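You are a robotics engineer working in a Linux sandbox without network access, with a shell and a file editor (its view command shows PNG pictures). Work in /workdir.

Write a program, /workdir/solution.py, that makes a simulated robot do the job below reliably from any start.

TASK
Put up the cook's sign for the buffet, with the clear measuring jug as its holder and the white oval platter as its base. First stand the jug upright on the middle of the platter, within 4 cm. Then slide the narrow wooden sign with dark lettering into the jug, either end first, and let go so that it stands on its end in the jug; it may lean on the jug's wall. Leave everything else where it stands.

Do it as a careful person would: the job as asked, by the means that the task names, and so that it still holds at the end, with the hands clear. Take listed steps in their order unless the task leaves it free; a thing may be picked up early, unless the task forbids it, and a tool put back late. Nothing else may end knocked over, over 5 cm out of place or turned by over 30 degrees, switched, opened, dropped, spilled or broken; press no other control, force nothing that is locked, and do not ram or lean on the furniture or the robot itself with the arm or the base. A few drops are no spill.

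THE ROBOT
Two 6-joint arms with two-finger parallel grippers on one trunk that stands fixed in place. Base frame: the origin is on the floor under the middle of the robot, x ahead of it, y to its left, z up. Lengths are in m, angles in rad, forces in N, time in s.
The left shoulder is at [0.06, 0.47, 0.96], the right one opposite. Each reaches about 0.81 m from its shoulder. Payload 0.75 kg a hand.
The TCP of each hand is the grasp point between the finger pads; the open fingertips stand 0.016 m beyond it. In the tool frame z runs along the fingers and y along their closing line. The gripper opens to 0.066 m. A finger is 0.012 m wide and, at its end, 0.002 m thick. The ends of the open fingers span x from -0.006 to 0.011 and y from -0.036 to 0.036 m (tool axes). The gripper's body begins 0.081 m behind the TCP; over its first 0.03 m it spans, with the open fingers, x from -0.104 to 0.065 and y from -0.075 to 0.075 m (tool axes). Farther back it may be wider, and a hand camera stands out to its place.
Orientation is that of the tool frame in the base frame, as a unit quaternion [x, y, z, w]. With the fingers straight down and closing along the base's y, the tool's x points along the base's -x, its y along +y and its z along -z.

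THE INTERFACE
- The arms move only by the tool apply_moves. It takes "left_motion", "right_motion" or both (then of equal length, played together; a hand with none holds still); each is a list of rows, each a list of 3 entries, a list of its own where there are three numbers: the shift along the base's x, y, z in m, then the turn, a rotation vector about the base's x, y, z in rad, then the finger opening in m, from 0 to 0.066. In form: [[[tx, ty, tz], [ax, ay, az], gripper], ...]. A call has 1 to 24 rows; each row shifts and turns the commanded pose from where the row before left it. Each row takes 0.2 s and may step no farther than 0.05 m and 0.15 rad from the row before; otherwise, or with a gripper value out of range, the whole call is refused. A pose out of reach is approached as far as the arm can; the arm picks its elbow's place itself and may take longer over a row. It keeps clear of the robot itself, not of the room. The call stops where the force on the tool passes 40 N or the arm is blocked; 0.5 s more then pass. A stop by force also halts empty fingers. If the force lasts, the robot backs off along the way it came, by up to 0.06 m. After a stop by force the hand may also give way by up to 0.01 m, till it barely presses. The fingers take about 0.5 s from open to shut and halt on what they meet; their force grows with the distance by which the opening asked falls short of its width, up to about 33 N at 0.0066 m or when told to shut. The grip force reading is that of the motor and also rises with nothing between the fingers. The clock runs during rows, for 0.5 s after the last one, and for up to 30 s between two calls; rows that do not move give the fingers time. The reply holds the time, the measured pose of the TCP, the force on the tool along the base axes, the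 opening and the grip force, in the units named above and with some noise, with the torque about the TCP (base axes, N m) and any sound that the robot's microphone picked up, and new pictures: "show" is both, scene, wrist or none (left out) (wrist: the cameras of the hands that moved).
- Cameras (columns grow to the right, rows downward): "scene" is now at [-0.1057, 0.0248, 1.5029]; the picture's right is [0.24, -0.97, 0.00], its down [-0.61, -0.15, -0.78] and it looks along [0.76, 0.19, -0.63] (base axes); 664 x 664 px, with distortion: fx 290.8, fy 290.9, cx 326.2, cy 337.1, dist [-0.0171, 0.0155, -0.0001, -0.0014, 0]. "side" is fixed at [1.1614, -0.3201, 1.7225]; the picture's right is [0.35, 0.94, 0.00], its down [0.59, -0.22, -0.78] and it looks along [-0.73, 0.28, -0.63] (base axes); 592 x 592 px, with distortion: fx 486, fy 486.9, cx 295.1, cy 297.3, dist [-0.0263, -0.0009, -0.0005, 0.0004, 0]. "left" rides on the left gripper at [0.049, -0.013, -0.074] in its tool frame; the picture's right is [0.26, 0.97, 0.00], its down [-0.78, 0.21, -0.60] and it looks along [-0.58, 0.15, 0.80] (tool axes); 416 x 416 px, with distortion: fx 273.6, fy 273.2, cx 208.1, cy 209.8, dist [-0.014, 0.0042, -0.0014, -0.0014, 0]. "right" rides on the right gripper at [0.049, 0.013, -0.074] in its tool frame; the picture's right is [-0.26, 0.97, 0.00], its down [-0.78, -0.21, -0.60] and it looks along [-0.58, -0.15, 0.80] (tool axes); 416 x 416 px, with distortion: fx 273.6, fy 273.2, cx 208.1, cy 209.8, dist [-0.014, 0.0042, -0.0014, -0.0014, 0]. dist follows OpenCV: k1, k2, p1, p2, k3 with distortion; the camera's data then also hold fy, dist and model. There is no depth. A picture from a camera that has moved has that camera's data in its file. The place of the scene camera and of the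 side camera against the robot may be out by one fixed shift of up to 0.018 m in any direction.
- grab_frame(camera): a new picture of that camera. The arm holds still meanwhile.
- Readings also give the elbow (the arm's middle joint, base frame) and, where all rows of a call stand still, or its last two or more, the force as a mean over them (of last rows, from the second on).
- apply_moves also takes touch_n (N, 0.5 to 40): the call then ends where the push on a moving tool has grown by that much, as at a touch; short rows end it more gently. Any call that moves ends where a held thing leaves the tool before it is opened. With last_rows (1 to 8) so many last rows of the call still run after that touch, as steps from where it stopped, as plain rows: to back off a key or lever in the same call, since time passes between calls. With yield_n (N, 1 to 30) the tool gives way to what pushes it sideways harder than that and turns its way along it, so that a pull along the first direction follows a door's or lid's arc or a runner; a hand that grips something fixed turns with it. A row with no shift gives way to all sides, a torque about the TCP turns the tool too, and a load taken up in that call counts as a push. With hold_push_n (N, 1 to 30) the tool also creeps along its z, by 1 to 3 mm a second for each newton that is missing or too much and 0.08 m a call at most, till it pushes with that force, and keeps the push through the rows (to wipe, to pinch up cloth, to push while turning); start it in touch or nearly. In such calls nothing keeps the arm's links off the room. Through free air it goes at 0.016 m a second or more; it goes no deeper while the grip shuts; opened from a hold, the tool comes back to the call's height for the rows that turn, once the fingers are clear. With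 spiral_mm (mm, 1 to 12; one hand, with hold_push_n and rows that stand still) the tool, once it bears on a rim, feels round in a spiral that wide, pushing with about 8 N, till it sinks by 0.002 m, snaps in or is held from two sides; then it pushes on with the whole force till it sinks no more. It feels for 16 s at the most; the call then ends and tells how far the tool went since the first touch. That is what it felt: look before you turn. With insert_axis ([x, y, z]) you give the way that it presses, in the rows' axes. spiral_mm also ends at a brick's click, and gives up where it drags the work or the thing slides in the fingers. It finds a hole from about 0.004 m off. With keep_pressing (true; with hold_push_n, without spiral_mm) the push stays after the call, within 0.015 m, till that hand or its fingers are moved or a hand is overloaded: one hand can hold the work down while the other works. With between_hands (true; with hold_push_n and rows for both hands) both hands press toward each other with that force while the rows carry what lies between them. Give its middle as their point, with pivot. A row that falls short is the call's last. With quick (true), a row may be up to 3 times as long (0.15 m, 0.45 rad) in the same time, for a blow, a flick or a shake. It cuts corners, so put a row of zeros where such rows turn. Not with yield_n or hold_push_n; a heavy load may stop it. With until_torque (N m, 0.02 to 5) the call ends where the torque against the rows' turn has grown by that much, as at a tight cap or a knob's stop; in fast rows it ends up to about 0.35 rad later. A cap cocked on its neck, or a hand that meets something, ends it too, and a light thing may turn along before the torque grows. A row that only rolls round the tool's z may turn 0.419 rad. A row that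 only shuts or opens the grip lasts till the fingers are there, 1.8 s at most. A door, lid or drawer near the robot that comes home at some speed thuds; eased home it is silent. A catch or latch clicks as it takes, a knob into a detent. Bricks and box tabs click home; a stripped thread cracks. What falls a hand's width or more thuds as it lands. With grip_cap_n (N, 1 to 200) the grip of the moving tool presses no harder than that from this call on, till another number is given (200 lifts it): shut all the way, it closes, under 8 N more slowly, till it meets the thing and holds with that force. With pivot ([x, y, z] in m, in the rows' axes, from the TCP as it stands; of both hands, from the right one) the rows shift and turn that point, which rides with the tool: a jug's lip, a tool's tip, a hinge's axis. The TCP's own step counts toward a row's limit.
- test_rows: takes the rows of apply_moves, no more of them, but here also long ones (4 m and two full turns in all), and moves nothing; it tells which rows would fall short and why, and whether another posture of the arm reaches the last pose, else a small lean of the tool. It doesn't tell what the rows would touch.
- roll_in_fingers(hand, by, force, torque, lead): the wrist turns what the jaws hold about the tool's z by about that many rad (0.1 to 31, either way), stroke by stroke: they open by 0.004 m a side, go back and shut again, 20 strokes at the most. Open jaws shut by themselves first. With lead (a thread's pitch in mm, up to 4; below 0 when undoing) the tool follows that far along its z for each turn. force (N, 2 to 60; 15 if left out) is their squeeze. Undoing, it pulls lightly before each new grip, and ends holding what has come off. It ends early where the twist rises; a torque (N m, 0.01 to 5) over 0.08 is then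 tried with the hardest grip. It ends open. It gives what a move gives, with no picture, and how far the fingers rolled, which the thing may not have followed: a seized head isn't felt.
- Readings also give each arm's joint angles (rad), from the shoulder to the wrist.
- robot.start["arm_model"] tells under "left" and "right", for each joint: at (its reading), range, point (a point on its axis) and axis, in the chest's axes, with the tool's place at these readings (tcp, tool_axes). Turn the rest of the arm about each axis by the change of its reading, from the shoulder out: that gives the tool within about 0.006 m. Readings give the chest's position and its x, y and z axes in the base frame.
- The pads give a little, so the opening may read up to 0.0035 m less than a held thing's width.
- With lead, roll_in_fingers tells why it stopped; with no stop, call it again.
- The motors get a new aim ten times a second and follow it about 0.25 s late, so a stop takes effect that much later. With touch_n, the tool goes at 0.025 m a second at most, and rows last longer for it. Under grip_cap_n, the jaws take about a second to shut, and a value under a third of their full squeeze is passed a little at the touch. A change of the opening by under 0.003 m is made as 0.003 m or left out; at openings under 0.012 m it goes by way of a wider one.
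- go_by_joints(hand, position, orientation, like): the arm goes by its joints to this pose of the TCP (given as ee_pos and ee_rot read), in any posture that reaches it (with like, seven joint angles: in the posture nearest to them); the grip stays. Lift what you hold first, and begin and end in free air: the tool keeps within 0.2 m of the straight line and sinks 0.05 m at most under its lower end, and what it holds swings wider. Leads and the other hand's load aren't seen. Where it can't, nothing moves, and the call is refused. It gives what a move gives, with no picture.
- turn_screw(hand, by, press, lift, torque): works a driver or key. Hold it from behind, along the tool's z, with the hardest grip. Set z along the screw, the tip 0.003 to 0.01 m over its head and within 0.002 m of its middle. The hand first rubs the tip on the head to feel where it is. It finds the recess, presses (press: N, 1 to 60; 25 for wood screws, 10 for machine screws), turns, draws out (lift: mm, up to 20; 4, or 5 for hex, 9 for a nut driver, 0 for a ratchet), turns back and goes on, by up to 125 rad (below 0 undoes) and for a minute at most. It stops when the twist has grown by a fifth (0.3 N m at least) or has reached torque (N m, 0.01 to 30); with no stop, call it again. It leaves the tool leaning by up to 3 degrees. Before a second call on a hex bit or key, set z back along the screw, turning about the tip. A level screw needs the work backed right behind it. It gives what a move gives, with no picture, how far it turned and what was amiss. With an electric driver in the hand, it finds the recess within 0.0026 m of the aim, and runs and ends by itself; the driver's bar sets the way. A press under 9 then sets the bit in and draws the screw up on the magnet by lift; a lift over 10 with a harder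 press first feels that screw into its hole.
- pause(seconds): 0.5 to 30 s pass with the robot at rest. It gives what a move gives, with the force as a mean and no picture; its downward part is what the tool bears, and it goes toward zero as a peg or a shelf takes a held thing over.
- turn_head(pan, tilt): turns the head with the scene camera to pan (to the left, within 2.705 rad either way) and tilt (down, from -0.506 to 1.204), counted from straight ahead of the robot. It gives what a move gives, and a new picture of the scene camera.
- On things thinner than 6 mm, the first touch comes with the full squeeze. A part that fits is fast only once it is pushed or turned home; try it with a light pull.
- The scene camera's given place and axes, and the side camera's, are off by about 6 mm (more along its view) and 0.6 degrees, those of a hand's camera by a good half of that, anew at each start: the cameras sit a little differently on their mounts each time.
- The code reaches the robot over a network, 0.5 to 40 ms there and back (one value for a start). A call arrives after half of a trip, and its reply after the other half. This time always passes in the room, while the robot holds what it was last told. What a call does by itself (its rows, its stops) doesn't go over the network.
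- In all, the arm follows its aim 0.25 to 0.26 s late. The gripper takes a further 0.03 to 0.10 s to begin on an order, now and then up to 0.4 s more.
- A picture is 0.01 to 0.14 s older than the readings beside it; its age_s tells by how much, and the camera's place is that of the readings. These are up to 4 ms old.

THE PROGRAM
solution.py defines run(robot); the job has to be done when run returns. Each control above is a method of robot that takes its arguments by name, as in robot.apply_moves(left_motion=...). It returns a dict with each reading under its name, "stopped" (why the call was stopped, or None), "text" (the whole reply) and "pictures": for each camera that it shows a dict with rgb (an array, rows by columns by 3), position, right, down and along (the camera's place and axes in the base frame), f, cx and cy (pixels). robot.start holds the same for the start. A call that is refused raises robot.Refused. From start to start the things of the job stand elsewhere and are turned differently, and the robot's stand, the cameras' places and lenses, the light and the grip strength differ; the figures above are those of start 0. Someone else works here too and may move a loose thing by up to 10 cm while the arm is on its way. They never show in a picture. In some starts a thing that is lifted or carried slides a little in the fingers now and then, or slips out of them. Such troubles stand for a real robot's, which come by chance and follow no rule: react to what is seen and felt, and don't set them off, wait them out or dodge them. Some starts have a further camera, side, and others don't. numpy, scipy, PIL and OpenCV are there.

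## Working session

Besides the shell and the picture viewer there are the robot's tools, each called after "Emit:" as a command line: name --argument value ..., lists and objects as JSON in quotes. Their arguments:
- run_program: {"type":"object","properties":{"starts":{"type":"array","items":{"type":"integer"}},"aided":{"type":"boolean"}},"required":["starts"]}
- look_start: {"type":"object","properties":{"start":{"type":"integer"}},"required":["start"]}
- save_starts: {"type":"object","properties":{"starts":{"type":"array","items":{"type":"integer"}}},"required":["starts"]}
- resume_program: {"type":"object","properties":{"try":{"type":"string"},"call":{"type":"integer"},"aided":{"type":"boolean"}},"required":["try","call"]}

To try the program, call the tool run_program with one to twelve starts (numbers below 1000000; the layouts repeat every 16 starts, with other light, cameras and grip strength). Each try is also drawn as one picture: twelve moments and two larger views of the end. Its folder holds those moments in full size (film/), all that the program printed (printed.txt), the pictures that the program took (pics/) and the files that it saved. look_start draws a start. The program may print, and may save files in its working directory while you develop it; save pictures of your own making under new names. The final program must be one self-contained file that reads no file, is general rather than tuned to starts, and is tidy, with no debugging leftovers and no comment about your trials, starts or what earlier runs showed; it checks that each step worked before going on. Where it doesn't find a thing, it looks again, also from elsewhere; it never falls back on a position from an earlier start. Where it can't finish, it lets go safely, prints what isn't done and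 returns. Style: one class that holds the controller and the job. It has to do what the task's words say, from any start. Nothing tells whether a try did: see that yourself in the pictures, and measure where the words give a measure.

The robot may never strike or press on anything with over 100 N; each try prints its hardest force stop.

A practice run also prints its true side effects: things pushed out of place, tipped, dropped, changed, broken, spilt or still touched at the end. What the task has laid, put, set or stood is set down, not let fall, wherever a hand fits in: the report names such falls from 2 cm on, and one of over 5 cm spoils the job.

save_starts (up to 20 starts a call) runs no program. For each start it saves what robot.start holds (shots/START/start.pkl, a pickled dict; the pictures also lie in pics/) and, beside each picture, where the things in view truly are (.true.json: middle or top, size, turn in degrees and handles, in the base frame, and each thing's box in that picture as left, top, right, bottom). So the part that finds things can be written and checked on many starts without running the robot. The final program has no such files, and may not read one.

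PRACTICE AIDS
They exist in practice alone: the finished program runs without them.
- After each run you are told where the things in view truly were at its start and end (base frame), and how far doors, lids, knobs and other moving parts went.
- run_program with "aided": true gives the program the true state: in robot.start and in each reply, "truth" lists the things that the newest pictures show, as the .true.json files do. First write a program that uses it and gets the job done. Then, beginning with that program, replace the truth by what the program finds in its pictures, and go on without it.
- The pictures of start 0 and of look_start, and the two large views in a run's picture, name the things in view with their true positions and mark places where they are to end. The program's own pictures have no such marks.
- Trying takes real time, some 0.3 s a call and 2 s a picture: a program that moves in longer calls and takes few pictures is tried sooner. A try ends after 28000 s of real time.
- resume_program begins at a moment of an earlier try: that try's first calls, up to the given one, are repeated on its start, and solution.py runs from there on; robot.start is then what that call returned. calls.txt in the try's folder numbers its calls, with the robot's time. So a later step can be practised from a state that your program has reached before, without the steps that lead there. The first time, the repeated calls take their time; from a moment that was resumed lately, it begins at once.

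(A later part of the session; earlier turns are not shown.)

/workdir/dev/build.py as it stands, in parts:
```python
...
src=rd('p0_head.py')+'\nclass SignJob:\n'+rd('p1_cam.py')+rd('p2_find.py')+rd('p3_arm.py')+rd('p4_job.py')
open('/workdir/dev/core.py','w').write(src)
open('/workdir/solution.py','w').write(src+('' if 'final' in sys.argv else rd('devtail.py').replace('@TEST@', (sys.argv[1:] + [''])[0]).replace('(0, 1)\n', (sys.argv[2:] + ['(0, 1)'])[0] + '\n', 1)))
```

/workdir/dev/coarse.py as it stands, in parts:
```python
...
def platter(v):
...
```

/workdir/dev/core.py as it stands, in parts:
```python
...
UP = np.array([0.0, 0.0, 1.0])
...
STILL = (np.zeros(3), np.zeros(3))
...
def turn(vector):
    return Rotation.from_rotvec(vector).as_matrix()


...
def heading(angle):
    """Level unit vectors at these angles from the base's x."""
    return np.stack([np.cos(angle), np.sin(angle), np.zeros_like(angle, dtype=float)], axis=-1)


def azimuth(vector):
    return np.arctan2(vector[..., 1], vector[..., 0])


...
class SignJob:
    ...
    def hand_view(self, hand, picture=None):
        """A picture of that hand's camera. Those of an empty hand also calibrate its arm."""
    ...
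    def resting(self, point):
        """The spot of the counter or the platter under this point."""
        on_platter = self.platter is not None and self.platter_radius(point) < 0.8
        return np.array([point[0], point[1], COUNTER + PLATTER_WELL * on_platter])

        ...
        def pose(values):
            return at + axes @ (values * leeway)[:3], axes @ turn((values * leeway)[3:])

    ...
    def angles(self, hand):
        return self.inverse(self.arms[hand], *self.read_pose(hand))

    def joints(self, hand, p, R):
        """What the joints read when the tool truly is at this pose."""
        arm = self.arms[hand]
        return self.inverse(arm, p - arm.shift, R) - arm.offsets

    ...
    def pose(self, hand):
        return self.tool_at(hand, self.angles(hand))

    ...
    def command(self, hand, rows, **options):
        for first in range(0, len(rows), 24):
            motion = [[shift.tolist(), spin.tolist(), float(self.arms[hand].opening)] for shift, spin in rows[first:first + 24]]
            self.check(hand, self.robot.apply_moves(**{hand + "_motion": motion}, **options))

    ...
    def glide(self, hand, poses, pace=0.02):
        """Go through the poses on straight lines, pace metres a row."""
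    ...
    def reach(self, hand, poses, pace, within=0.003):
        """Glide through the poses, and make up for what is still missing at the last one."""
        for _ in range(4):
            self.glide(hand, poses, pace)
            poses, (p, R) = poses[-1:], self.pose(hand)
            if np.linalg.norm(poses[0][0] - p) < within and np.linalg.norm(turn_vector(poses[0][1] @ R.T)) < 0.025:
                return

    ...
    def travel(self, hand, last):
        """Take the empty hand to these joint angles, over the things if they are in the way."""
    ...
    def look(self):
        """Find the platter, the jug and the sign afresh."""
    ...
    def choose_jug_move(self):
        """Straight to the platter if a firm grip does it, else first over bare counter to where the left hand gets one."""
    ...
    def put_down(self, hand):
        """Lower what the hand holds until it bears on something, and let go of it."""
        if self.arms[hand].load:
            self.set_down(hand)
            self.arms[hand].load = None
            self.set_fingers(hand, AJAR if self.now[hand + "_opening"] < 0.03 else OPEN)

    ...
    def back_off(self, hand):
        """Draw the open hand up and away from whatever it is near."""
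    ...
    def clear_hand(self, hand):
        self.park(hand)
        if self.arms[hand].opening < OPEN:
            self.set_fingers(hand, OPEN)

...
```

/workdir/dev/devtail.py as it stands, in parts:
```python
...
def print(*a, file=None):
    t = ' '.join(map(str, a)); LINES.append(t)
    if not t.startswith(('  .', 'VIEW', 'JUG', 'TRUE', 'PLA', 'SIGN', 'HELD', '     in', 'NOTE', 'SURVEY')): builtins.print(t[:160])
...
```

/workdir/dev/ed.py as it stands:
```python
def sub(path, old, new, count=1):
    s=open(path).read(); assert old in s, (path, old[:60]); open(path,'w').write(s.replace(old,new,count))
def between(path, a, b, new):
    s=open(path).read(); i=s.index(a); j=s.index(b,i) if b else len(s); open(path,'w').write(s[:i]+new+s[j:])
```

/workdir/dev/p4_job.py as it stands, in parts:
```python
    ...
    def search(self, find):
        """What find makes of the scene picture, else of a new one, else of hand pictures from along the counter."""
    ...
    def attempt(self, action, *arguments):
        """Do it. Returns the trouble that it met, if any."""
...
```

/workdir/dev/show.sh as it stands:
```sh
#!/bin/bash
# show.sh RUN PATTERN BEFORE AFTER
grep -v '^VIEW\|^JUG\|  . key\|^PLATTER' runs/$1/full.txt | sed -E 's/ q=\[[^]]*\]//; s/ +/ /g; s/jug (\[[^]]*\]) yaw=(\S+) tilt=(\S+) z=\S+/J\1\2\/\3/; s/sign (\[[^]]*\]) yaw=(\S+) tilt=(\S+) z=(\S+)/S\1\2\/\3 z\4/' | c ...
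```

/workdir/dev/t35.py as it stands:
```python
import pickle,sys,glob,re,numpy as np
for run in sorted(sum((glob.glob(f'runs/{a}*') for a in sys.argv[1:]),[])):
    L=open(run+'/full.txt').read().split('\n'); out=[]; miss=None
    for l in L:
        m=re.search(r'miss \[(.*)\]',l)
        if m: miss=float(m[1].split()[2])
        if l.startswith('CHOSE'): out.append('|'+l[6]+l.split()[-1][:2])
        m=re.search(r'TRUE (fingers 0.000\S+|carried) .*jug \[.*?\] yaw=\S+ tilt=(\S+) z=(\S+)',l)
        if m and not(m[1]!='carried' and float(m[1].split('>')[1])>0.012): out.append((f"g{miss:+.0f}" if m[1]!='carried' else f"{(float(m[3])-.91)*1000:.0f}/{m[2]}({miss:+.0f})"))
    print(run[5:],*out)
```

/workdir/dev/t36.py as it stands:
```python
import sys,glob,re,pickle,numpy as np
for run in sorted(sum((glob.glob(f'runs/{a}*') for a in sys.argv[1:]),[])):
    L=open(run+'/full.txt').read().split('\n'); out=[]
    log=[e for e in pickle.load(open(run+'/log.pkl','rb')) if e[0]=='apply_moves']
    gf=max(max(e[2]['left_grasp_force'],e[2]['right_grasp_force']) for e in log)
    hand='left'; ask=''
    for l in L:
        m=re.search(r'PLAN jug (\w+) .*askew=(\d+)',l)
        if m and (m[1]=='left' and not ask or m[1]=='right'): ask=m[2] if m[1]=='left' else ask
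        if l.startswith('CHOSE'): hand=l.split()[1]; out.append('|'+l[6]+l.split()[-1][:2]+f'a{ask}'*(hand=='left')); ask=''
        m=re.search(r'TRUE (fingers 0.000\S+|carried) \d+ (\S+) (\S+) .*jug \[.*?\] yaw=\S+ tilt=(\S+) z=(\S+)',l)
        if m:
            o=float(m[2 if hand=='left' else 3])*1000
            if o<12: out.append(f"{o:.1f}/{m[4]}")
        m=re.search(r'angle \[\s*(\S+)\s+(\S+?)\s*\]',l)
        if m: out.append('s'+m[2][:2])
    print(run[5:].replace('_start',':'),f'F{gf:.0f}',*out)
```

```bash
cd /workdir && python3 dev/t35.py 019; python3 dev/t36.py 019; grep -h "NOTE look" runs/019*/full.txt | cut -c11-24 | tr '\n' ' '; echo; for r in 114 127; do dev/show.sh 019_start$r "LAY BACK" 3 10 2 | cut -c1-150; done
```

```text
019_start114 |r31 g-0 -1/2(+1) |l27 g-1 52/3(-4) 4/7(-2) 1/7(+1) |l27 g-2 28/1(-4)
019_start116 |r40 g-1 12/9(-2) |l27 g-1 1/8(-7) 41/8(-5) 31/10(-3) 19/10(-3) |l27 g-2 31/1(-6)
019_start121 |r27 |r27 g-1 14/1(-4) |l27 g-2 8/10(-2) 34/9(-2) 24/9(-5) 15/10(+3) |l27 g-1 32/2(-0)
019_start127 |r27 g-1 17/2(-2) |l27 g-1 -16/13(-0) 19/13(-3) 16/13(-1) -5/13(-6) |l27 g-2 8/10(-4) |l27 g-2 30/1(-4)
019:114 F34 |r31 4.8/2 3.9/2 |l27a0 6.7/1 5.9/3 4.2/7 4.2/7 |l27a5 6.4/0 6.4/1 s92 s56 s55 s50 s50
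019:116 F30 |r40 7.0/2 4.6/9 |l27a14 8.9/7 4.6/8 4.6/8 4.1/10 4.1/10 |l27a16 6.2/1 6.2/1 s91 s55 s53 s53
019:121 F29 |r27 |r27 6.0/1 5.9/1 |l27a14 6.3/3 4.1/10 4.1/9 4.1/9 4.1/10 |l27a16 6.7/1 6.2/2 s90 s52 s46 s47
019:127 F28 |r27 6.0/2 5.9/2 |l27a23 4.6/3 2.7/13 2.7/13 2.7/13 2.7/13 |l27a13 6.9/2 3.1/10 |l27a14 5.7/2 5.7/1 s91 s54 s51 s50
offset=0.321 s offset=0.231 s offset=0.035 s offset=0.010 s offset=0.010 s offset=0.010 s offset=0.010 s offset=0.378 s offset=0.392 s offset=0.034 s offset=0.013 s offset=0.013 s offset=0.012 s offset=0.512 s offset=0.561 s offset=0.451 s offset=0.037 s offset=0.022 s offset=0.026 s offset=0.026 s offset=0.503 s offset=0.418 s offset=0.039 s offset=0.045 s offset=0.013 s offset=0.013 s offset=0.013 s 
 . miss [ 0.3 1.8 -2.7] 0.5
HELD [] at=[0.358 0.238 0.981] d=[-0.474 -0.88 0.041] up=[ 0.041 -0. 0.999] ov=[0.91 0.94] err=[ 2.6 -3.8 -0.3] yaw=-118.0 tilt=1
 in hand [ 0.1 -0. 2.4] -> [-1.6 1.2 1.9] angle [90. 92.3] nominal err=[ 2.4 -1.7 -0.8]
LAY BACK
 . 111 apply left t=153.4 p=[0.2943,0.2518,0.9828] F=[11.0,-9.5,2.9] o=0.019 
 . miss [ 0.8 0.3 -0.7] 0.3
 . 112 apply left t=154.3 p=[0.2935,0.2523,0.9507] F=[1.0,-1.2,5.7] o=0.019 
 . miss [-0.1 0.7 -0.8] 0.2
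PLAN swing False
TRUE before set_down 112 0.019 0.0655 J[0.525, 0.209, 0.989]-57.0/0 S[0.294, 0.251, 0.949]-118.0/3 z0.922
 . 113 apply left t=156.9 p=[0.2936,0.2524,0.9387] F=[1.5,0.5,6.5] o=0.019 {'hold_push_n': 3,'insert_axis': [0,0,-1]} 
TRUE before fingers 113 0.019 0.0655 J[0.525, 0.209, 0.989]-57.0/0 S[0.294, 0.251, 0.937]-118.0/3 z0.91
 . 114 apply left t=159.2 p=[0.2936,0.2522,0.9388] F=[-3.0,2.6,-1.9] o=0.0451 
TRUE fingers 0.045->0.0451 114 0.0451 0.0655 J[0.525, 0.209, 0.989]-57.0/0 S[0.294, 0.25, 0.932]-118.0/0 z0.91
--
 . miss [ 0.7 1.5 -3.3] 0.8
HELD [] at=[0.358 0.238 0.964] d=[-0.471 -0.882 0.019] up=[ 0.019 -0.004 1. ] ov=[0.86 0.95] err=[ 2.6 -3.8 2.4] yaw=-118.0 tilt=1
 in hand [-55.2 -0. 41.8] -> [-48.8 1.2 54.6] angle [55. 56.6] nominal err=[ 2.5 -1.6 16.6]
LAY BACK
 . 136 apply left t=196.1 p=[0.3292,0.3106,1.0044] F=[14.0,-1.4,1.1] o=0.019 
 . miss [1.1 0.8 0.5] 0.4
 . 137 apply left t=197.0 p=[0.3274,0.3107,0.9719] F=[1.4,1.2,6.0] o=0.019 
 . miss [-1.1 1. -0. ] 0.4
PLAN swing False
TRUE before set_down 137 0.019 0.0655 J[0.525, 0.209, 0.989]-57.0/0 S[0.294, 0.252, 0.943]-119.0/6 z0.912
 . 138 apply left t=199.5 p=[0.3273,0.3099,0.9679] F=[2.4,1.9,7.8] o=0.019 {'hold_push_n': 3,'insert_axis': [0,0,-1]} 
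TRUE before fingers 138 0.019 0.0655 J[0.525, 0.209, 0.989]-57.0/0 S[0.293, 0.251, 0.94]-119.0/5 z0.91
 . 139 apply left t=201.8 p=[0.3273,0.3099,0.968] F=[-2.4,-0.4,-1.2] o=0.0451 
TRUE fingers 0.045->0.0451 139 0.0451 0.0655 J[0.525, 0.209, 0.989]-57.0/0 S[0.293, 0.25, 0.932]-119.0/0 z0.91
 . miss [-0.2 0.7 -5.1] 0.4
HELD [] at=[0.382 0.215 0.976] d=[ 0.348 -0.937 0.013] up=[ 0.013 -0.008 1. ] ov=[0.92 0.95] err=[-0.2 1.8 -0.3] yaw=-70.0 tilt=0
 in hand [-0.6 0. 1.9] -> [-2.8 -0.6 3.7] angle [90. 91.1] nominal err=[-0.4 4.1 1.5]
LAY BACK
 . 139 apply left t=196.6 p=[0.3072,0.1749,0.9855] F=[12.0,-12.0,1.9] o=0.0192 
 . miss [-0.1 0.5 -1.5] 0.2
 . 140 apply left t=197.5 p=[0.306,0.1758,0.953] F=[0.9,-2.5,6.6] o=0.0192 
 . miss [-1.3 1.3 -2. ] 0.2
PLAN swing False
TRUE before set_down 140 0.0192 0.0658 J[0.56, 0.305, 0.989]108.0/0 S[0.309, 0.178, 0.949]-70.0/1 z0.925
 . 141 apply left t=200.1 p=[0.307,0.1756,0.9424] F=[1.1,-2.6,5.1] o=0.0192 {'hold_push_n': 3,'insert_axis': [0,0,-1]} 
TRUE before fingers 141 0.0192 0.0658 J[0.56, 0.305, 0.989]108.0/0 S[0.31, 0.178, 0.938]-70.0/1 z0.915
 . 142 apply left t=202.0 p=[0.3068,0.1754,0.9424] F=[-1.1,0.7,-0.2] o=0.0452 
TRUE fingers 0.045->0.0452 142 0.0452 0.0658 J[0.56, 0.305, 0.989]108.0/0 S[0.309, 0.177, 0.932]-68.0/0 z0.91
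```

```bash
cd /workdir && grep -n "np.radians(\[" dev/old/p4_job.py dev/old/v2/p4_job.py dev/old/v3/p4_job.py | cut -c1-170; grep -A6 "def pinch" dev/old/v2/p4_job.py; for r in runs/00[4-9]* runs/01[0-2]*; do [ -f $r/full.txt ] && python3 - $r <<'E'
import sys,re
L=open(sys.argv[1]+'/full.txt').read().split('\n'); out=[]; t='?'; hand='left'; plans={}
for l in L:
    m=re.search(r'PLAN jug (\w+) .*tilt=(\d+)',l)
    if m: plans[m[1]]=m[2]
    m=re.search(r'TRUE (fingers 0.000\S+|before set_down) \d+ (\S+) (\S+) .*jug \[.*?\] yaw=\S+ tilt=(\S+) z=(\S+)',l)
    if m:
        a,b=float(m[2])*1000,float(m[3])*1000
        if min(a,b)<12:
            if m[1][0]=='f': out.append('|'+'lr'[b<a]+plans.get(('left','right')[b<a],'?'))
            out.append(f"{min(a,b):.1f}/{m[4]}")
if out: print(sys.argv[1][5:].replace('_start',':'),*out)
E
done
```

```text
dev/old/p4_job.py:74:        for roll_side, side, tilt in product((1, -1), (1, -1), np.radians([25, 35, 45, 52])):
dev/old/p4_job.py:194:        for end, tilt in product((1, -1), np.radians([25, 35, 45])):
dev/old/v2/p4_job.py:75:        for side, tilt in product((1, -1), np.radians([20, 25, 30, 35, 40, 45, 50, 56, 62])):
dev/old/v2/p4_job.py:155:        clearance = np.interp(plan.tilt, np.radians([35, 50]), (0.018, 0.008))
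dev/old/v2/p4_job.py:207:        for end, tilt in product((1, -1), np.radians([25, 35, 45])):
dev/old/v3/p4_job.py:112:        for side, tilt in product((1, -1), np.radians([20, 25, 30, 35, 40, 45, 50, 56, 62])):
dev/old/v3/p4_job.py:198:        clearance = np.interp(plan.tilt, np.radians([35, 50]), (0.018, 0.008))
dev/old/v3/p4_job.py:244:        for end, tilt in product((1, -1), np.radians([25, 35, 45])):
    def pinch(foot, direction, side, tilt):
        """The pose that pinches the jug's wall on that side, with the fingers leaning along the rim."""
        out, ahead = heading(direction + side * np.pi / 2), heading(direction)
        p = foot + (JUG_RIM - 0.004) * out + (0.004 + 0.011 * tilt) * ahead + (JUG_HEIGHT - 0.044 + 0.037 * tilt) * UP
        return p, leaning(direction, tilt)

    def way_to_rim(self, foot, direction, side, tilt):
009:10 |r20 5.6/3 5.6/2
009:2 |r50 7.4/2 6.8/2 |l20 5.0/2 4.9/2
009:4 |r40 9.3/1 4.8/11 |l20 3.8/1 2.9/5
009:7 |r50 8.9/1 6.1/6
010:10 |r20 5.2/2 5.2/1 |l35 7.4/1 6.3/3
010:3 |r20 5.5/2 3.7/1 |l35 6.8/2 6.6/2 |l35 6.0/1 5.3/2
010:7 |r50 9.7/0 5.9/6 |l20 5.9/3 5.7/3
011:0 |l50 10.6/1 7.0/7 |l30 6.7/2 6.7/0
011:10 |r20 3.3/3 2.6/1 |l25 4.4/3 4.4/3 |l35 6.7/1 6.7/1
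011:11 |r20 5.3/1 3.1/1 |l25 4.8/1 3.9/4
011:12 |r25 5.8/0 5.8/0 |l25 5.1/2 4.5/4
011:13 |r25 5.9/2 5.9/2 |l20 5.2/3 4.9/4
011:14 |r20 5.4/1 3.8/6 |l25 6.2/2 5.1/4
011:15 |r20 5.5/3 5.5/2 |l20 4.1/4 2.7/6
011:5 |r20 5.9/1 5.6/3 |l20 5.3/0 2.3/65
011:6 |r25 5.5/2 5.2/1 |l20 3.8/3 3.5/3
011:8 |r25 5.6/1 5.4/1 |l25 5.4/2 4.0/5
```

```bash
cd /workdir && cat > dev/exp_pinch.py <<'E'
import sys
core=open('/workdir/dev/core.py').read()
tail='''
VARIANTS=%s
ROUNDS=%s
class Exp(SignJob):
    v=dict(depth=0,roll=0,ahead=0,cap=200,tilt=27,pace=0.025)
    def pinch(s,foot,direction,side,tilt):
        p,R=SignJob.pinch(foot,direction,side,tilt); v=s.v
        return p-v['depth']*0.001*UP+(v['ahead']*0.001+v['depth']*0.0005*np.tan(tilt))*heading(direction), turn(-side*np.radians(v['roll'])*heading(direction))@R
    def way_to_rim(s,foot,direction,side,tilt):
        w=super().way_to_rim(foot,direction,side,tilt); d=s.v['depth']*0.001*UP
        return [(w[0][0]+d,w[0][1]),(w[1][0]+d,w[1][1]),w[2]]
    def tj(s):
        j=[o for o in s.now['truth'] if o['name']=='measuring jug'][0]; y=np.radians(j['yaw'])
        return np.array(j['centre'])-0.015*heading(y),y,j['tilt'],j
def run(robot):
    s=Exp(robot); s.look()
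    while True:
        plan=s.choose_jug_move()
        if plan.hand=='left' and hasattr(plan,'tilt'): break
        plan.action(plan); s.clear_hand(plan.hand); s.look()
    home=s.jug.at.copy(); bias=(s.jug.at-s.tj()[0])*(1,1,0); base=dict(Exp.v); res={}
    s.travel('left',s.joints('left',*s.way_to_rim(home,plan.direction,plan.side,plan.tilt)[0])); s.hand_view('left')
    rng=np.random.default_rng(int(robot.start['pictures']['scene']['rgb'].sum()))
    for rnd in range(ROUNDS):
      for k in rng.permutation(len(VARIANTS)):
        s.v={**base,**VARIANTS[k]}; tilt=np.radians(s.v['tilt'])
        at,yaw,_,_=s.tj(); at=s.resting(at+bias); d=plan.direction+rng.uniform(-0.15,0.15); g=(d,plan.side,tilt)
        try:
            _,above,pinch=s.way_to_rim(at,*g)
            s.reach('left',[above],0.015,0.004); s.reach('left',[pinch],0.012)
            s.arms['left'].opening=0.0; s.command('left',[STILL]*7,grip_cap_n=s.v['cap']); o0=s.now['left_opening']; t0=s.tj()[2]; z0=s.tj()[0][2]-s.pose('left')[0][2]
            s.arms['left'].load=Thing(name='jug',least_opening=0.001,trail=[pinch])
            g2=(yaw*0+d+(yaw0-yaw if rnd or res else 0),plan.side,tilt) if res else g
            if not res: yaw0=yaw
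            s.glide('left',[s.pinch(at+0.016*UP,*g)],0.008); s.glide('left',[s.pinch(at+0.06*UP,*g)],0.008)
            far=at+0.06*UP+0.14*heading(azimuth(s.platter.at-at))
            s.glide('left',[s.pinch(far,d+0.2,plan.side,tilt)],s.v['pace']); s.glide('left',[s.pinch(home+0.06*UP,*g2)],s.v['pace'])
            o1,t1=s.now['left_opening'],s.tj()[2]; dz=s.tj()[0][2]-s.pose('left')[0][2]-z0
            res.setdefault(k,[]).append(f"{o0*1000:.1f}>{o1*1000:.1f}/{t0}>{t1}({dz*1000:.0f})")
            s.glide('left',[s.pinch(home+0.016*UP,*g2)],0.008); s.put_down('left')
            s.glide('left',[s.way_to_rim(home,*g2)[1]],0.015)
        except RuntimeError as e:
            print(k,e); res.setdefault(k,[]).append('X'); s.arms['left'].aim=s.angles('left'); s.put_down('left'); s.back_off('left')
        if s.tj()[2]>20: print('tipped'); break
      else: continue
      break
    open('res.txt','w').write(''.join(f"{VARIANTS[k]} {' '.join(res[k])}\\n" for k in sorted(res)))
''' % (sys.argv[1],sys.argv[2])
open('/workdir/solution.py','w').write(core+tail)
E
python3 dev/exp_pinch.py "[{}, dict(depth=-10), dict(depth=10), dict(roll=5), dict(roll=-5), dict(cap=15), dict(ahead=-6), dict(ahead=6)]" 4
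```

```text
(no output)
```

Emit:
run_program --starts '[97,117,121]' --aided true

```text
start 97: the program ran to its end; ended at 650 s after 438 calls; force stops 0; side effects: none; picture: runs/020_start97/film.png
truly, at the start (base frame, m): measuring jug middle [0.429, 0.027, 0.982], turned -16.0 degrees; serving platter middle [0.62, 0.32, 0.924], turned -90.0 degrees; wooden sign middle [0.389, 0.325, 0.932], turned 110.0 degrees; dial middle [0.67, -0.41, 0.958], turned to 0.0 degrees (shut 0.0, open 355.0); kitchen timer middle [0.67, -0.41, 0.927], turned -105.0 degrees
truly, at the end (base frame, m): measuring jug middle [0.429, 0.03, 0.982], turned -19.0 degrees; serving platter middle [0.62, 0.32, 0.924], turned -90.0 degrees; wooden sign middle [0.389, 0.325, 0.932], turned 110.0 degrees; top linen unit drawer middle [0.605, -0.134, 0.78], slid to 0.0 (shut 0.0, open 0.495); sauce bowl middle [0.69, -0.2, 0.933], turned -90.0 degrees; dial middle [0.67, -0.41, 0.958], turned to 0.0 degrees (shut 0.0, open 355.0); tongs lock ring middle [0.823, 0.026, 0.929], slid to -0.0 (shut 0.0, open 0.013); kitchen timer middle [0.67, -0.41, 0.927], turned -105.0 degrees
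truly, parts that move: dial turns from 0 (shut) to 355 (open) degrees: 0 at the start, 0 to 0 on the way, 0 at the end; top linen unit drawer slides from 0 (shut) to 495 (open) mm: 0 at the start, 0 to 0 on the way, 0 at the end; tongs lock ring slides from 0 (shut) to 13 (open) mm: -0 at the start, -0 to -0 on the way, -0 at the end; second linen unit drawer slides from 0 (shut) to 495 (open) mm: 0 at the start, 0 to 0 on the way, 0 at the end; pan unit drawer slides from 0 (shut) to 495 (open) mm: 0 at the start, 0 to 0 on the way, 0 at the end; heat dial turns from 0 (shut) to 220 (open) degrees: 40 at the start, 40 to 40 on the way, 40 at the end
3 the jug slipped out of the left hand
1 the left arm fell short
5 the left arm fell short
1 the left arm fell short

start 117: the program crashed; ended at 18 s after 13 calls; force stops 0; side effects: none; picture: runs/020_start117/film.png
truly, at the start (base frame, m): measuring jug middle [0.406, -0.117, 0.982], turned -117.0 degrees; serving platter middle [0.578, 0.336, 0.924], turned 97.0 degrees; wooden sign middle [0.358, 0.196, 0.932], turned -62.0 degrees; dial middle [0.62, -0.46, 0.958], turned to 0.0 degrees (shut 0.0, open 355.0); kitchen timer middle [0.62, -0.46, 0.927], turned -105.0 degrees
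truly, at the end (base frame, m): measuring jug middle [0.414, -0.183, 0.982], turned -116.0 degrees; serving platter middle [0.578, 0.336, 0.924], turned 97.0 degrees; wooden sign middle [0.358, 0.196, 0.932], turned -62.0 degrees; sauce bowl middle [0.64, -0.25, 0.933], turned -90.0 degrees; top linen unit drawer middle [0.555, -0.184, 0.78], slid to 0.0 (shut 0.0, open 0.495); sauce spoon middle [0.66, -0.35, 0.919], turned 3.0 degrees
truly, parts that move: dial turns from 0 (shut) to 355 (open) degrees: 0 at the start, 0 to 0 on the way, 0 at the end; top linen unit drawer slides from 0 (shut) to 495 (open) mm: 0 at the start, 0 to 0 on the way, 0 at the end
Traceback (most recent call last):
  File "solution.py", line 1303, in run
    plan.action(plan); s.clear_hand(plan.hand); s.look()
    ~~~~~~~~~~~^^^^^^
  File "solution.py", line 995, in move_jug
    self.take_jug(plan)
    ~~~~~~~~~~~~~^^^^^^
  File "solution.py", line 910, in take_jug
    self.check_jug_stayed()
    ~~~~~~~~~~~~~~~~~~~~~^^
  File "solution.py", line 786, in check_jug_stayed
    raise RuntimeError("the jug is no longer where it was")
RuntimeError: the jug is no longer where it was

start 121: the program ran to its end; ended at 741 s after 488 calls; force stops 0; side effects: none; picture: runs/020_start121/film.png
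truly, at the start (base frame, m): measuring jug middle [0.423, -0.077, 0.982], turned 123.0 degrees; serving platter middle [0.546, 0.401, 0.924], turned 95.0 degrees; wooden sign middle [0.36, 0.297, 0.932], turned 101.0 degrees; dial middle [0.62, -0.36, 0.958], turned to 0.0 degrees (shut 0.0, open 355.0); kitchen timer middle [0.62, -0.36, 0.927], turned -105.0 degrees
truly, at the end (base frame, m): measuring jug middle [0.407, 0.009, 0.982], turned 98.0 degrees; serving platter middle [0.546, 0.401, 0.924], turned 95.0 degrees; wooden sign middle [0.36, 0.297, 0.932], turned 101.0 degrees; sauce bowl middle [0.64, -0.15, 0.933], turned -90.0 degrees; dial middle [0.62, -0.36, 0.958], turned to 0.0 degrees (shut 0.0, open 355.0); top linen unit drawer middle [0.555, -0.084, 0.78], slid to 0.0 (shut 0.0, open 0.495); kitchen timer middle [0.62, -0.36, 0.927], turned -105.0 degrees
truly, parts that move: dial turns from 0 (shut) to 355 (open) degrees: 0 at the start, 0 to 0 on the way, 0 at the end; top linen unit drawer slides from 0 (shut) to 495 (open) mm: 0 at the start, 0 to 0 on the way, 0 at the end; ketchup bottle flip lid turns from 0 (shut) to 150 (open) degrees: -0 at the start, -0 to -0 on the way, -0 at the end; second linen unit drawer slides from 0 (shut) to 495 (open) mm: 0 at the start, 0 to 0 on the way, 0 at the end; tongs lock ring slides from 0 (shut) to 13 (open) mm: -0 at the start, -0 to -0 on the way, -0 at the end
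5 the left arm fell short
3 the left arm fell short
0 the left arm fell short
2 the jug slipped out of the left hand
4 the left arm fell short
5 the jug slipped out of the left hand
3 the left arm fell short
2 the left arm fell short
0 the left arm fell short
0 the left arm fell short
3 the left arm fell short
```

```bash
cd /workdir && cat runs/020*/res.txt | sort -s -t'}' -k1,1
```

```text
{} 5.5>3.4/1>9(-17) X 6.9>5.3/2>8(-7) X X
{} 6.2>6.1/2>3(1) 6.1>5.9/1>1(-1) 6.2>6.1/2>2(-2) 6.1>6.1/1>2(-2)
{'ahead': -6} 5.7>5.6/1>2(0) 6.2>5.7/2>5(-1) 6.2>4.1/2>12(-15) 6.6>4.1/2>16(-13)
{'ahead': -6} 5.3>5.3/2>1(-0) 5.6>5.6/2>1(-0) 5.1>5.1/3>0(-1) 6.1>6.1/2>2(-0)
{'ahead': 6} 5.3>5.2/2>2(-1) 5.7>2.7/3>10(-18) 6.2>2.4/2>10(-30) 4.5>4.3/2>2(-3)
{'ahead': 6} 6.1>6.1/1>1(-1) 4.6>4.5/4>2(-3) 6.2>6.2/3>2(-1) 6.2>6.2/2>2(-1)
{'cap': 15} X 5.7>5.2/1>4(-5) X 6.7>4.1/0>13(-13)
{'cap': 15} 6.4>6.1/0>4(-3) X 6.6>6.6/0>3(-1) 6.2>5.8/0>5(-4)
{'depth': -10} 5.0>4.3/1>6(-5) 4.8>3.8/3>7(-19) 5.5>4.6/2>8(-7) 3.6>3.6/3>2(-1)
{'depth': -10} 5.8>5.8/1>1(-0) X 4.8>4.6/0>5(-5) X
{'depth': 10} 6.4>5.7/3>6(0) X 7.6>6.3/2>6(-0) X 7.4>5.9/3>3(-3)
{'depth': 10} 6.4>6.2/1>4(-2) 7.4>7.4/1>1(-0) 7.8>7.8/2>4(-1) 6.9>6.9/1>0(-0)
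{'roll': -5} 5.7>3.4/1>17(-18) X 6.0>3.6/3>13(-32) 5.0>4.3/1>4(-2)
{'roll': -5} 6.7>6.2/2>6(-4) 7.5>7.0/3>5(-3) 5.6>4.3/1>9(-7) 6.2>6.1/3>4(-1)
{'roll': 5} 6.4>5.5/3>3(-3) X X 5.7>3.9/2>10(-10) X
{'roll': 5} X 5.8>5.8/7>6(-1) 5.0>4.8/2>4(-2) 5.8>5.8/6>6(-1)
```

```bash
cd /workdir && python3 - <<'E'
import sys; sys.path.insert(0,'dev')
from ed import *
f='dev/exp_pinch.py'
sub(f,"        plan.action(plan); s.clear_hand(plan.hand); s.look()","        if s.attempt(plan.action,plan): s.put_down(plan.hand); s.back_off(plan.hand)\n        s.clear_hand(plan.hand); s.look()")
sub(f,"            _,above,pinch=s.way_to_rim(at,*g)\n","            first,above,pinch=s.way_to_rim(at,*g); s.travel('left',s.joints('left',*first))\n            at,yaw,_,_=s.tj(); at=s.resting(at+bias); first,above,pinch=s.way_to_rim(at,*g)\n")
E
python3 dev/exp_pinch.py "[{}, dict(depth=8), dict(depth=16), dict(tilt=38), dict(tilt=38,depth=8)]" 6
```

```text
(no output)
```

Emit:
run_program --starts '[121,127,117,126]' --aided true

```text
start 121: the program ran to its end; ended at 689 s after 429 calls; force stops 0; side effects: none; picture: runs/021_start121/film.png
truly, at the start (base frame, m): measuring jug middle [0.423, -0.077, 0.982], turned 123.0 degrees; serving platter middle [0.546, 0.401, 0.924], turned 95.0 degrees; wooden sign middle [0.36, 0.297, 0.932], turned 101.0 degrees; dial middle [0.62, -0.36, 0.958], turned to 0.0 degrees (shut 0.0, open 355.0); kitchen timer middle [0.62, -0.36, 0.927], turned -105.0 degrees
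truly, at the end (base frame, m): measuring jug middle [0.382, -0.012, 0.982], turned 94.0 degrees; serving platter middle [0.546, 0.401, 0.924], turned 95.0 degrees; wooden sign middle [0.36, 0.297, 0.932], turned 101.0 degrees; sauce bowl middle [0.64, -0.15, 0.933], turned -90.0 degrees; top linen unit drawer middle [0.555, -0.084, 0.78], slid to 0.0 (shut 0.0, open 0.495); dial middle [0.62, -0.36, 0.958], turned to 0.0 degrees (shut 0.0, open 355.0); kitchen timer middle [0.62, -0.36, 0.927], turned -105.0 degrees
truly, parts that move: dial turns from 0 (shut) to 355 (open) degrees: 0 at the start, 0 to 0 on the way, 0 at the end; top linen unit drawer slides from 0 (shut) to 495 (open) mm: 0 at the start, 0 to 0 on the way, 0 at the end; ketchup bottle flip lid turns from 0 (shut) to 150 (open) degrees: -0 at the start, -0 to -0 on the way, -0 at the end; second linen unit drawer slides from 0 (shut) to 495 (open) mm: 0 at the start, 0 to 0 on the way, 0 at the end; tongs lock ring slides from 0 (shut) to 13 (open) mm: -0 at the start, -0 to -0 on the way, -0 at the end
1 the left arm fell short
3 the left arm fell short
4 the left arm fell short
1 the left arm fell short
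0 the left arm fell short
3 the left arm fell short
1 the left arm fell short
0 the left arm fell short

start 127: the program ran to its end; ended at 383 s after 239 calls; force stops 0; side effects: measuring jug tipped; picture: runs/021_start127/film.png
truly, at the start (base frame, m): measuring jug middle [0.382, -0.151, 0.982], turned 107.0 degrees; serving platter middle [0.555, 0.303, 0.924], turned -92.0 degrees; wooden sign middle [0.312, 0.176, 0.932], turned -70.0 degrees; dial middle [0.57, -0.51, 0.958], turned to 0.0 degrees (shut 0.0, open 355.0); kitchen timer middle [0.57, -0.51, 0.927], turned -105.0 degrees; sauce bowl middle [0.59, -0.3, 0.933], turned -90.0 degrees; sauce spoon middle [0.61, -0.4, 0.919], turned 3.0 degrees; green tomato slice middle [0.6, 0.659, 0.92], turned 98.0 degrees; pan unit drawer middle [0.506, 0.37, 0.786], slid to 0.0 (shut 0.0, open 0.495)
truly, at the end (base frame, m): measuring jug middle [0.333, -0.063, 0.958], turned 127.0 degrees; serving platter middle [0.555, 0.303, 0.924], turned -92.0 degrees; wooden sign middle [0.312, 0.176, 0.932], turned -70.0 degrees; dial middle [0.57, -0.51, 0.958], turned to 0.0 degrees (shut 0.0, open 355.0); kitchen timer middle [0.57, -0.51, 0.927], turned -105.0 degrees; sauce bowl middle [0.59, -0.3, 0.933], turned -90.0 degrees; sauce spoon middle [0.61, -0.4, 0.919], turned 3.0 degrees; tongs lock ring middle [0.723, -0.074, 0.929], slid to -0.0 (shut 0.0, open 0.013)
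truly, parts that move: dial turns from 0 (shut) to 355 (open) degrees: 0 at the start, 0 to 0 on the way, 0 at the end; pan unit drawer slides from 0 (shut) to 495 (open) mm: 0 at the start, 0 to 0 on the way, 0 at the end; ketchup bottle flip lid turns from 0 (shut) to 150 (open) degrees: -0 at the start, -0 to -0 on the way, -0 at the end; top linen unit drawer slides from 0 (shut) to 495 (open) mm: 0 at the start, 0 to 0 on the way, 0 at the end; tongs lock ring slides from 0 (shut) to 13 (open) mm: -0 at the start, -0 to -0 on the way, -0 at the end; second linen unit drawer slides from 0 (shut) to 495 (open) mm: 0 at the start, 0 to 0 on the way, 0 at the end; heat dial turns from 0 (shut) to 220 (open) degrees: 40 at the start, 40 to 40 on the way, 40 at the end
0 the left arm fell short
4 the left arm fell short
3 the left arm fell short
2 the left arm fell short
0 the left arm fell short
1 the left arm fell short
3 the jug slipped out of the left hand
tipped

start 117: the program ran to its end; ended at 688 s after 437 calls; force stops 0; side effects: none; picture: runs/021_start117/film.png
truly, at the start (base frame, m): measuring jug middle [0.406, -0.117, 0.982], turned -117.0 degrees; serving platter middle [0.578, 0.336, 0.924], turned 97.0 degrees; wooden sign middle [0.358, 0.196, 0.932], turned -62.0 degrees; dial middle [0.62, -0.46, 0.958], turned to 0.0 degrees (shut 0.0, open 355.0); kitchen timer middle [0.62, -0.46, 0.927], turned -105.0 degrees
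truly, at the end (base frame, m): measuring jug middle [0.355, -0.036, 0.982], turned -93.0 degrees; serving platter middle [0.578, 0.336, 0.924], turned 97.0 degrees; wooden sign middle [0.357, 0.207, 0.932], turned -59.0 degrees; dial middle [0.62, -0.46, 0.958], turned to 0.0 degrees (shut 0.0, open 355.0); kitchen timer middle [0.62, -0.46, 0.927], turned -105.0 degrees; top linen unit drawer middle [0.555, -0.184, 0.78], slid to 0.0 (shut 0.0, open 0.495); sauce bowl middle [0.64, -0.25, 0.933], turned -90.0 degrees
truly, parts that move: dial turns from 0 (shut) to 355 (open) degrees: 0 at the start, 0 to 0 on the way, 0 at the end; top linen unit drawer slides from 0 (shut) to 495 (open) mm: 0 at the start, 0 to 0 on the way, 0 at the end; tongs lock ring slides from 0 (shut) to 13 (open) mm: -0 at the start, -0 to -0 on the way, -0 at the end; second linen unit drawer slides from 0 (shut) to 495 (open) mm: 0 at the start, 0 to 0 on the way, 0 at the end; pan unit drawer slides from 0 (shut) to 495 (open) mm: 0 at the start, 0 to 0 on the way, 0 at the end; heat dial turns from 0 (shut) to 220 (open) degrees: 40 at the start, 40 to 40 on the way, 40 at the end
Trouble: the jug is no longer where it was
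0 the left arm fell short
2 the left arm fell short
4 the left arm fell short
4 the jug slipped out of the left hand
3 the left arm fell short

start 126: the program ran to its end; ended at 696 s after 434 calls; force stops 0; side effects: none; picture: runs/021_start126/film.png
truly, at the start (base frame, m): measuring jug middle [0.458, -0.131, 0.982], turned -175.0 degrees; serving platter middle [0.57, 0.17, 0.924], turned -90.0 degrees; wooden sign middle [0.373, 0.195, 0.932], turned -104.0 degrees; dial middle [0.62, -0.56, 0.958], turned to 0.0 degrees (shut 0.0, open 355.0); kitchen timer middle [0.62, -0.56, 0.927], turned -105.0 degrees; sauce bowl middle [0.64, -0.35, 0.933], turned -90.0 degrees; green tomato slice middle [0.65, 0.609, 0.92], turned 98.0 degrees
truly, at the end (base frame, m): measuring jug middle [0.341, -0.013, 0.982], turned -170.0 degrees; serving platter middle [0.57, 0.17, 0.924], turned -90.0 degrees; wooden sign middle [0.373, 0.195, 0.932], turned -104.0 degrees; dial middle [0.62, -0.56, 0.958], turned to 0.0 degrees (shut 0.0, open 355.0); kitchen timer middle [0.62, -0.56, 0.927], turned -105.0 degrees; sauce bowl middle [0.64, -0.35, 0.933], turned -90.0 degrees; pan unit drawer middle [0.556, 0.32, 0.786], slid to 0.0 (shut 0.0, open 0.495)
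truly, parts that move: dial turns from 0 (shut) to 355 (open) degrees: 0 at the start, 0 to 0 on the way, 0 at the end; top linen unit drawer slides from 0 (shut) to 495 (open) mm: 0 at the start, 0 to 0 on the way, 0 at the end; ketchup bottle flip lid turns from 0 (shut) to 150 (open) degrees: -0 at the start, -0 to -0 on the way, -0 at the end; tongs lock ring slides from 0 (shut) to 13 (open) mm: -0 at the start, -0 to -0 on the way, -0 at the end; second linen unit drawer slides from 0 (shut) to 495 (open) mm: 0 at the start, 0 to 0 on the way, 0 at the end; pan unit drawer slides from 0 (shut) to 495 (open) mm: 0 at the start, 0 to 0 on the way, 0 at the end; heat dial turns from 0 (shut) to 220 (open) degrees: 40 at the start, 40 to 40 on the way, 40 at the end
Trouble: the jug is no longer where it was
```

```bash
cd /workdir && for f in runs/021*/res.txt; do echo $f; cat $f; done
```

```text
runs/021_start117/res.txt
{} 5.3>5.0/1>3(-4) 6.3>5.3/3>5(-6) X 5.9>5.3/2>4(-4) 6.3>5.9/2>0(-1) 6.1>5.3/1>2(-0)
{'depth': 8} 6.7>6.3/4>4(-2) 6.9>4.8/1>9(-3) 6.9>2.9/1>5(-17) 7.6>4.8/2>7(-8) 7.1>6.5/1>2(2) 8.0>8.0/2>2(-1)
{'depth': 16} 6.9>5.0/2>8(4) 7.1>6.3/2>5(-5) 7.3>6.5/2>3(0) 6.1>4.2/6>13(-1) X 7.1>7.1/1>1(-0) 7.1>6.3/2>4(2)
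{'tilt': 38} 6.7>6.7/1>0(-0) 6.3>6.3/2>1(-1) 7.8>6.1/1>5(-1) 8.4>6.5/2>5(-4) 7.6>2.1/1>6(-36) 8.6>7.3/1>3(0) X
{'tilt': 38, 'depth': 8} 10.5>10.3/1>0(-0) 9.5>9.2/1>0(0) 10.5>10.3/1>0(-1) 10.1>9.9/1>0(-1) X 9.2>9.2/0>1(1) X
runs/021_start121/res.txt
{} 5.0>4.8/2>4(-4) 6.9>6.2/2>3(-4) 5.5>4.8/3>3(-3) 5.9>4.8/1>5(-1) X X
{'depth': 8} 7.6>5.7/1>5(-13) 6.7>6.0/2>4(-0) X 7.1>7.1/2>1(-1) 7.1>7.1/2>1(-0) X 7.6>6.0/3>7(-7) X
{'depth': 16} 7.1>6.2/3>6(-2) 7.1>7.1/2>1(-0) 6.9>5.2/2>8(1) 7.8>6.9/3>5(-2) 7.7>5.0/2>9(-8) 7.3>6.4/2>4(-1)
{'tilt': 38} 7.8>6.4/1>5(-5) 7.6>3.4/2>8(-27) 6.6>5.3/2>4(-8) X 6.7>2.2/2>9(-34) X 8.1>5.0/2>9(-8)
{'tilt': 38, 'depth': 8} 9.4>9.1/1>1(0) 9.7>9.5/2>1(0) 9.7>9.5/2>2(-0) X 9.7>3.4/2>10(-41) 9.8>3.6/2>9(-39)
runs/021_start126/res.txt
{} 6.4>6.2/2>2(-1) 6.9>6.2/1>4(-5) 6.4>6.4/1>1(1) 6.2>6.2/2>1(-1) 6.2>6.2/1>1(0) 6.4>5.7/1>3(-3)
{'depth': 8} 6.9>6.7/2>1(-0) 6.9>6.9/1>1(1) 6.9>6.9/1>1(0) 7.1>7.1/2>1(-1) 6.4>6.4/3>2(0) 7.1>7.1/2>2(0)
{'depth': 16} 7.4>7.4/2>1(-0) 7.1>7.1/3>1(-0) 6.9>6.7/2>2(-1) 6.2>6.2/1>1(1) 7.4>7.4/2>2(-1) 7.4>7.4/2>1(0)
{'tilt': 38} 6.9>6.9/2>2(-1) 8.5>7.8/1>1(-1) 8.5>4.4/1>11(-6) 6.7>6.7/2>2(-0) 8.3>5.1/1>9(-7) 7.8>5.7/2>7(-8)
{'tilt': 38, 'depth': 8} 9.4>9.4/1>0(-1) 10.3>10.3/1>0(-0) 9.0>9.0/1>1(-0) 9.9>9.7/1>0(-1) 9.7>9.4/1>0(-0) 9.9>9.9/1>1(-0)
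runs/021_start127/res.txt
{} X X 5.0>5.0/2>2(-0)
{'depth': 8} 6.9>2.8/2>10(-17) X 6.9>5.7/2>6(-4)
{'depth': 16} 7.7>5.6/1>9(-7) X 7.0>6.2/2>4(-0)
{'tilt': 38} 7.6>5.0/1>8(-3) X X
{'tilt': 38, 'depth': 8} 10.1>3.6/1>9(-31) X 8.5>6.4/2>7(-2)
```

```bash
cd /workdir && python3 - <<'E'
import sys; sys.path.insert(0,'dev')
from ed import *
f='dev/exp_pinch.py'
sub(f,"            print(k,e);","            print(k,e,s.now['left_opening'],s.now['stopped'],s.tj()[3]['centre'],s.tj()[2],s.pose('left')[0].round(3),[l for l in s.now['text'].split(chr(10)) if not l.startswith(('left_','right_','chest','head','time','truth'))][:4].__repr__()[:330]);")
E
python3 dev/exp_pinch.py "[dict(depth=10), dict(tilt=45), dict(tilt=45,depth=7),dict(tilt=33,depth=10)]" 4
```

```text
(no output)
```

Emit:
run_program --starts '[121,126]' --aided true

```text
start 121: the program ran to its end; ended at 393 s after 244 calls; force stops 0; side effects: none; picture: runs/022_start121/film.png
truly, at the start (base frame, m): measuring jug middle [0.423, -0.077, 0.982], turned 123.0 degrees; serving platter middle [0.546, 0.401, 0.924], turned 95.0 degrees; wooden sign middle [0.36, 0.297, 0.932], turned 101.0 degrees; dial middle [0.62, -0.36, 0.958], turned to 0.0 degrees (shut 0.0, open 355.0); kitchen timer middle [0.62, -0.36, 0.927], turned -105.0 degrees
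truly, at the end (base frame, m): measuring jug middle [0.38, 0.009, 0.982], turned 107.0 degrees; serving platter middle [0.546, 0.401, 0.924], turned 95.0 degrees; wooden sign middle [0.36, 0.297, 0.932], turned 101.0 degrees; sauce bowl middle [0.64, -0.15, 0.933], turned -90.0 degrees; top linen unit drawer middle [0.555, -0.084, 0.78], slid to 0.0 (shut 0.0, open 0.495); dial middle [0.62, -0.36, 0.958], turned to 0.0 degrees (shut 0.0, open 355.0); kitchen timer middle [0.62, -0.36, 0.927], turned -105.0 degrees
truly, parts that move: dial turns from 0 (shut) to 355 (open) degrees: 0 at the start, 0 to 0 on the way, 0 at the end; top linen unit drawer slides from 0 (shut) to 495 (open) mm: 0 at the start, 0 to 0 on the way, 0 at the end; ketchup bottle flip lid turns from 0 (shut) to 150 (open) degrees: -0 at the start, -0 to -0 on the way, -0 at the end; second linen unit drawer slides from 0 (shut) to 495 (open) mm: 0 at the start, 0 to 0 on the way, 0 at the end; tongs lock ring slides from 0 (shut) to 13 (open) mm: -0 at the start, -0 to -0 on the way, -0 at the end
3 the left arm fell short 0.0085 None [0.399, 0.058, 1.043] 1 [0.363 0.011 1.078] ['left hand out of reach, approached as far as the arm can: row 3 (row 3: joint 6 at its end (1 is at the shoulder); short by 0.014 m and 0.035 rad)', "left joints allow a turn about the tool's z of: [6.109, 0.0]"]
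2 the left arm fell short 0.0094 None [0.42, 0.102, 1.042] 1 [0.387 0.049 1.089] ['left hand out of reach, approached as far as the arm can: row 3 (row 3: joint 6 at its end (1 is at the shoulder); short by 0.021 m and 0.07 rad)', "left joints allow a turn about the tool's z of: [6.109, 0.0]"]
1 the left arm fell short 0.0022 None [0.412, 0.034, 1.007] 9 [0.355 0.018 1.094] ['left hand out of reach, approached as far as the arm can: row 8 (row 8: joint 6 at its end (1 is at the shoulder); short by 0.015 m and 0.017 rad)', "left joints allow a turn about the tool's z of: [6.109, 0.0]"]
0 the left arm fell short 0.0064 None [0.414, 0.077, 1.038] 1 [0.374 0.031 1.072] ['left hand out of reach, approached as far as the arm can: row 4 (row 4: joint 6 at its end (1 is at the shoulder); short by 0.013 m and 0.035 rad)', "left joints allow a turn about the tool's z of: [6.109, 0.0]"]
3 the left arm fell short 0.005 None [0.414, 0.061, 1.04] 13 [0.364 0.026 1.077] ['left hand out of reach, approached as far as the arm can: row 7 (row 7: joint 6 at its end (1 is at the shoulder); short by 0.026 m and 0.035 rad)', "left joints allow a turn about the tool's z of: [6.109, 0.0]"]
2 the jug slipped out of the left hand 0.0 stopped in row 6 (left hand): the held thing left the tool; the commanded pose is now the measured one [0.404, 0.068, 0.986] 3 [0.422 0.126 1.101] ["left joints allow a turn about the tool's z of: [5.236, -0.873]", 'stopped in row 6 (left hand): the held thing left the tool; the commanded pose is now the measured one']
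3 the left arm fell short 0.0077 None [0.402, 0.076, 1.041] 3 [0.364 0.029 1.078] ['left hand out of reach, approached as far as the arm can: row 7 (row 7: joint 6 at its end (1 is at the shoulder); short by 0.01 m and 0.017 rad)', "left joints allow a turn about the tool's z of: [6.109, 0.0]"]

start 126: the program ran to its end; ended at 369 s after 235 calls; force stops 0; side effects: none; picture: runs/022_start126/film.png
truly, at the start (base frame, m): measuring jug middle [0.458, -0.131, 0.982], turned -175.0 degrees; serving platter middle [0.57, 0.17, 0.924], turned -90.0 degrees; wooden sign middle [0.373, 0.195, 0.932], turned -104.0 degrees; dial middle [0.62, -0.56, 0.958], turned to 0.0 degrees (shut 0.0, open 355.0); kitchen timer middle [0.62, -0.56, 0.927], turned -105.0 degrees; sauce bowl middle [0.64, -0.35, 0.933], turned -90.0 degrees; green tomato slice middle [0.65, 0.609, 0.92], turned 98.0 degrees
truly, at the end (base frame, m): measuring jug middle [0.365, -0.005, 0.982], turned -167.0 degrees; serving platter middle [0.57, 0.17, 0.924], turned -90.0 degrees; wooden sign middle [0.373, 0.195, 0.932], turned -104.0 degrees; dial middle [0.62, -0.56, 0.958], turned to 0.0 degrees (shut 0.0, open 355.0); kitchen timer middle [0.62, -0.56, 0.927], turned -105.0 degrees; sauce bowl middle [0.64, -0.35, 0.933], turned -90.0 degrees; pan unit drawer middle [0.556, 0.32, 0.786], slid to 0.0 (shut 0.0, open 0.495)
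truly, parts that move: dial turns from 0 (shut) to 355 (open) degrees: 0 at the start, 0 to 0 on the way, 0 at the end; top linen unit drawer slides from 0 (shut) to 495 (open) mm: 0 at the start, 0 to 0 on the way, 0 at the end; ketchup bottle flip lid turns from 0 (shut) to 150 (open) degrees: -0 at the start, -0 to -0 on the way, -0 at the end; tongs lock ring slides from 0 (shut) to 13 (open) mm: -0 at the start, -0 to -0 on the way, -0 at the end; second linen unit drawer slides from 0 (shut) to 495 (open) mm: 0 at the start, 0 to 0 on the way, 0 at the end; pan unit drawer slides from 0 (shut) to 495 (open) mm: 0 at the start, 0 to 0 on the way, 0 at the end; heat dial turns from 0 (shut) to 220 (open) degrees: 40 at the start, 40 to 40 on the way, 40 at the end
```

```bash
cd /workdir && for f in runs/022*/res.txt; do echo $f; cat $f; done
```

```text
runs/022_start121/res.txt
{'depth': 10} 7.0>5.7/2>5(-0) X 6.4>4.1/3>11(-6) 6.9>6.7/2>1(-1)
{'tilt': 45} 8.5>3.5/1>4(-21) X 8.8>5.3/1>7(-4) 8.3>6.2/1>5(-3)
{'tilt': 45, 'depth': 7} 12.0>5.0/1>19(-2) X X 10.6>10.5/1>1(0)
{'tilt': 33, 'depth': 10} X X X 8.5>7.8/1>4(2)
runs/022_start126/res.txt
{'depth': 10} 7.6>7.6/2>2(-0) 7.4>7.4/1>1(-1) 7.1>7.1/2>1(-1) 7.4>7.4/1>1(-0)
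{'tilt': 45} 11.5>5.3/1>11(-5) 9.9>6.0/1>7(-6) 8.5>5.7/1>7(-6) 9.9>5.5/1>9(-3)
{'tilt': 45, 'depth': 7} 9.9>9.7/1>1(1) 11.5>11.5/1>0(-1) 11.5>11.3/2>1(-2) 12.0>11.7/1>0(-1)
{'tilt': 33, 'depth': 10} 8.5>8.5/1>1(0) 8.3>8.3/2>1(0) 9.0>9.0/1>1(-0) 7.6>7.6/1>1(0)
```

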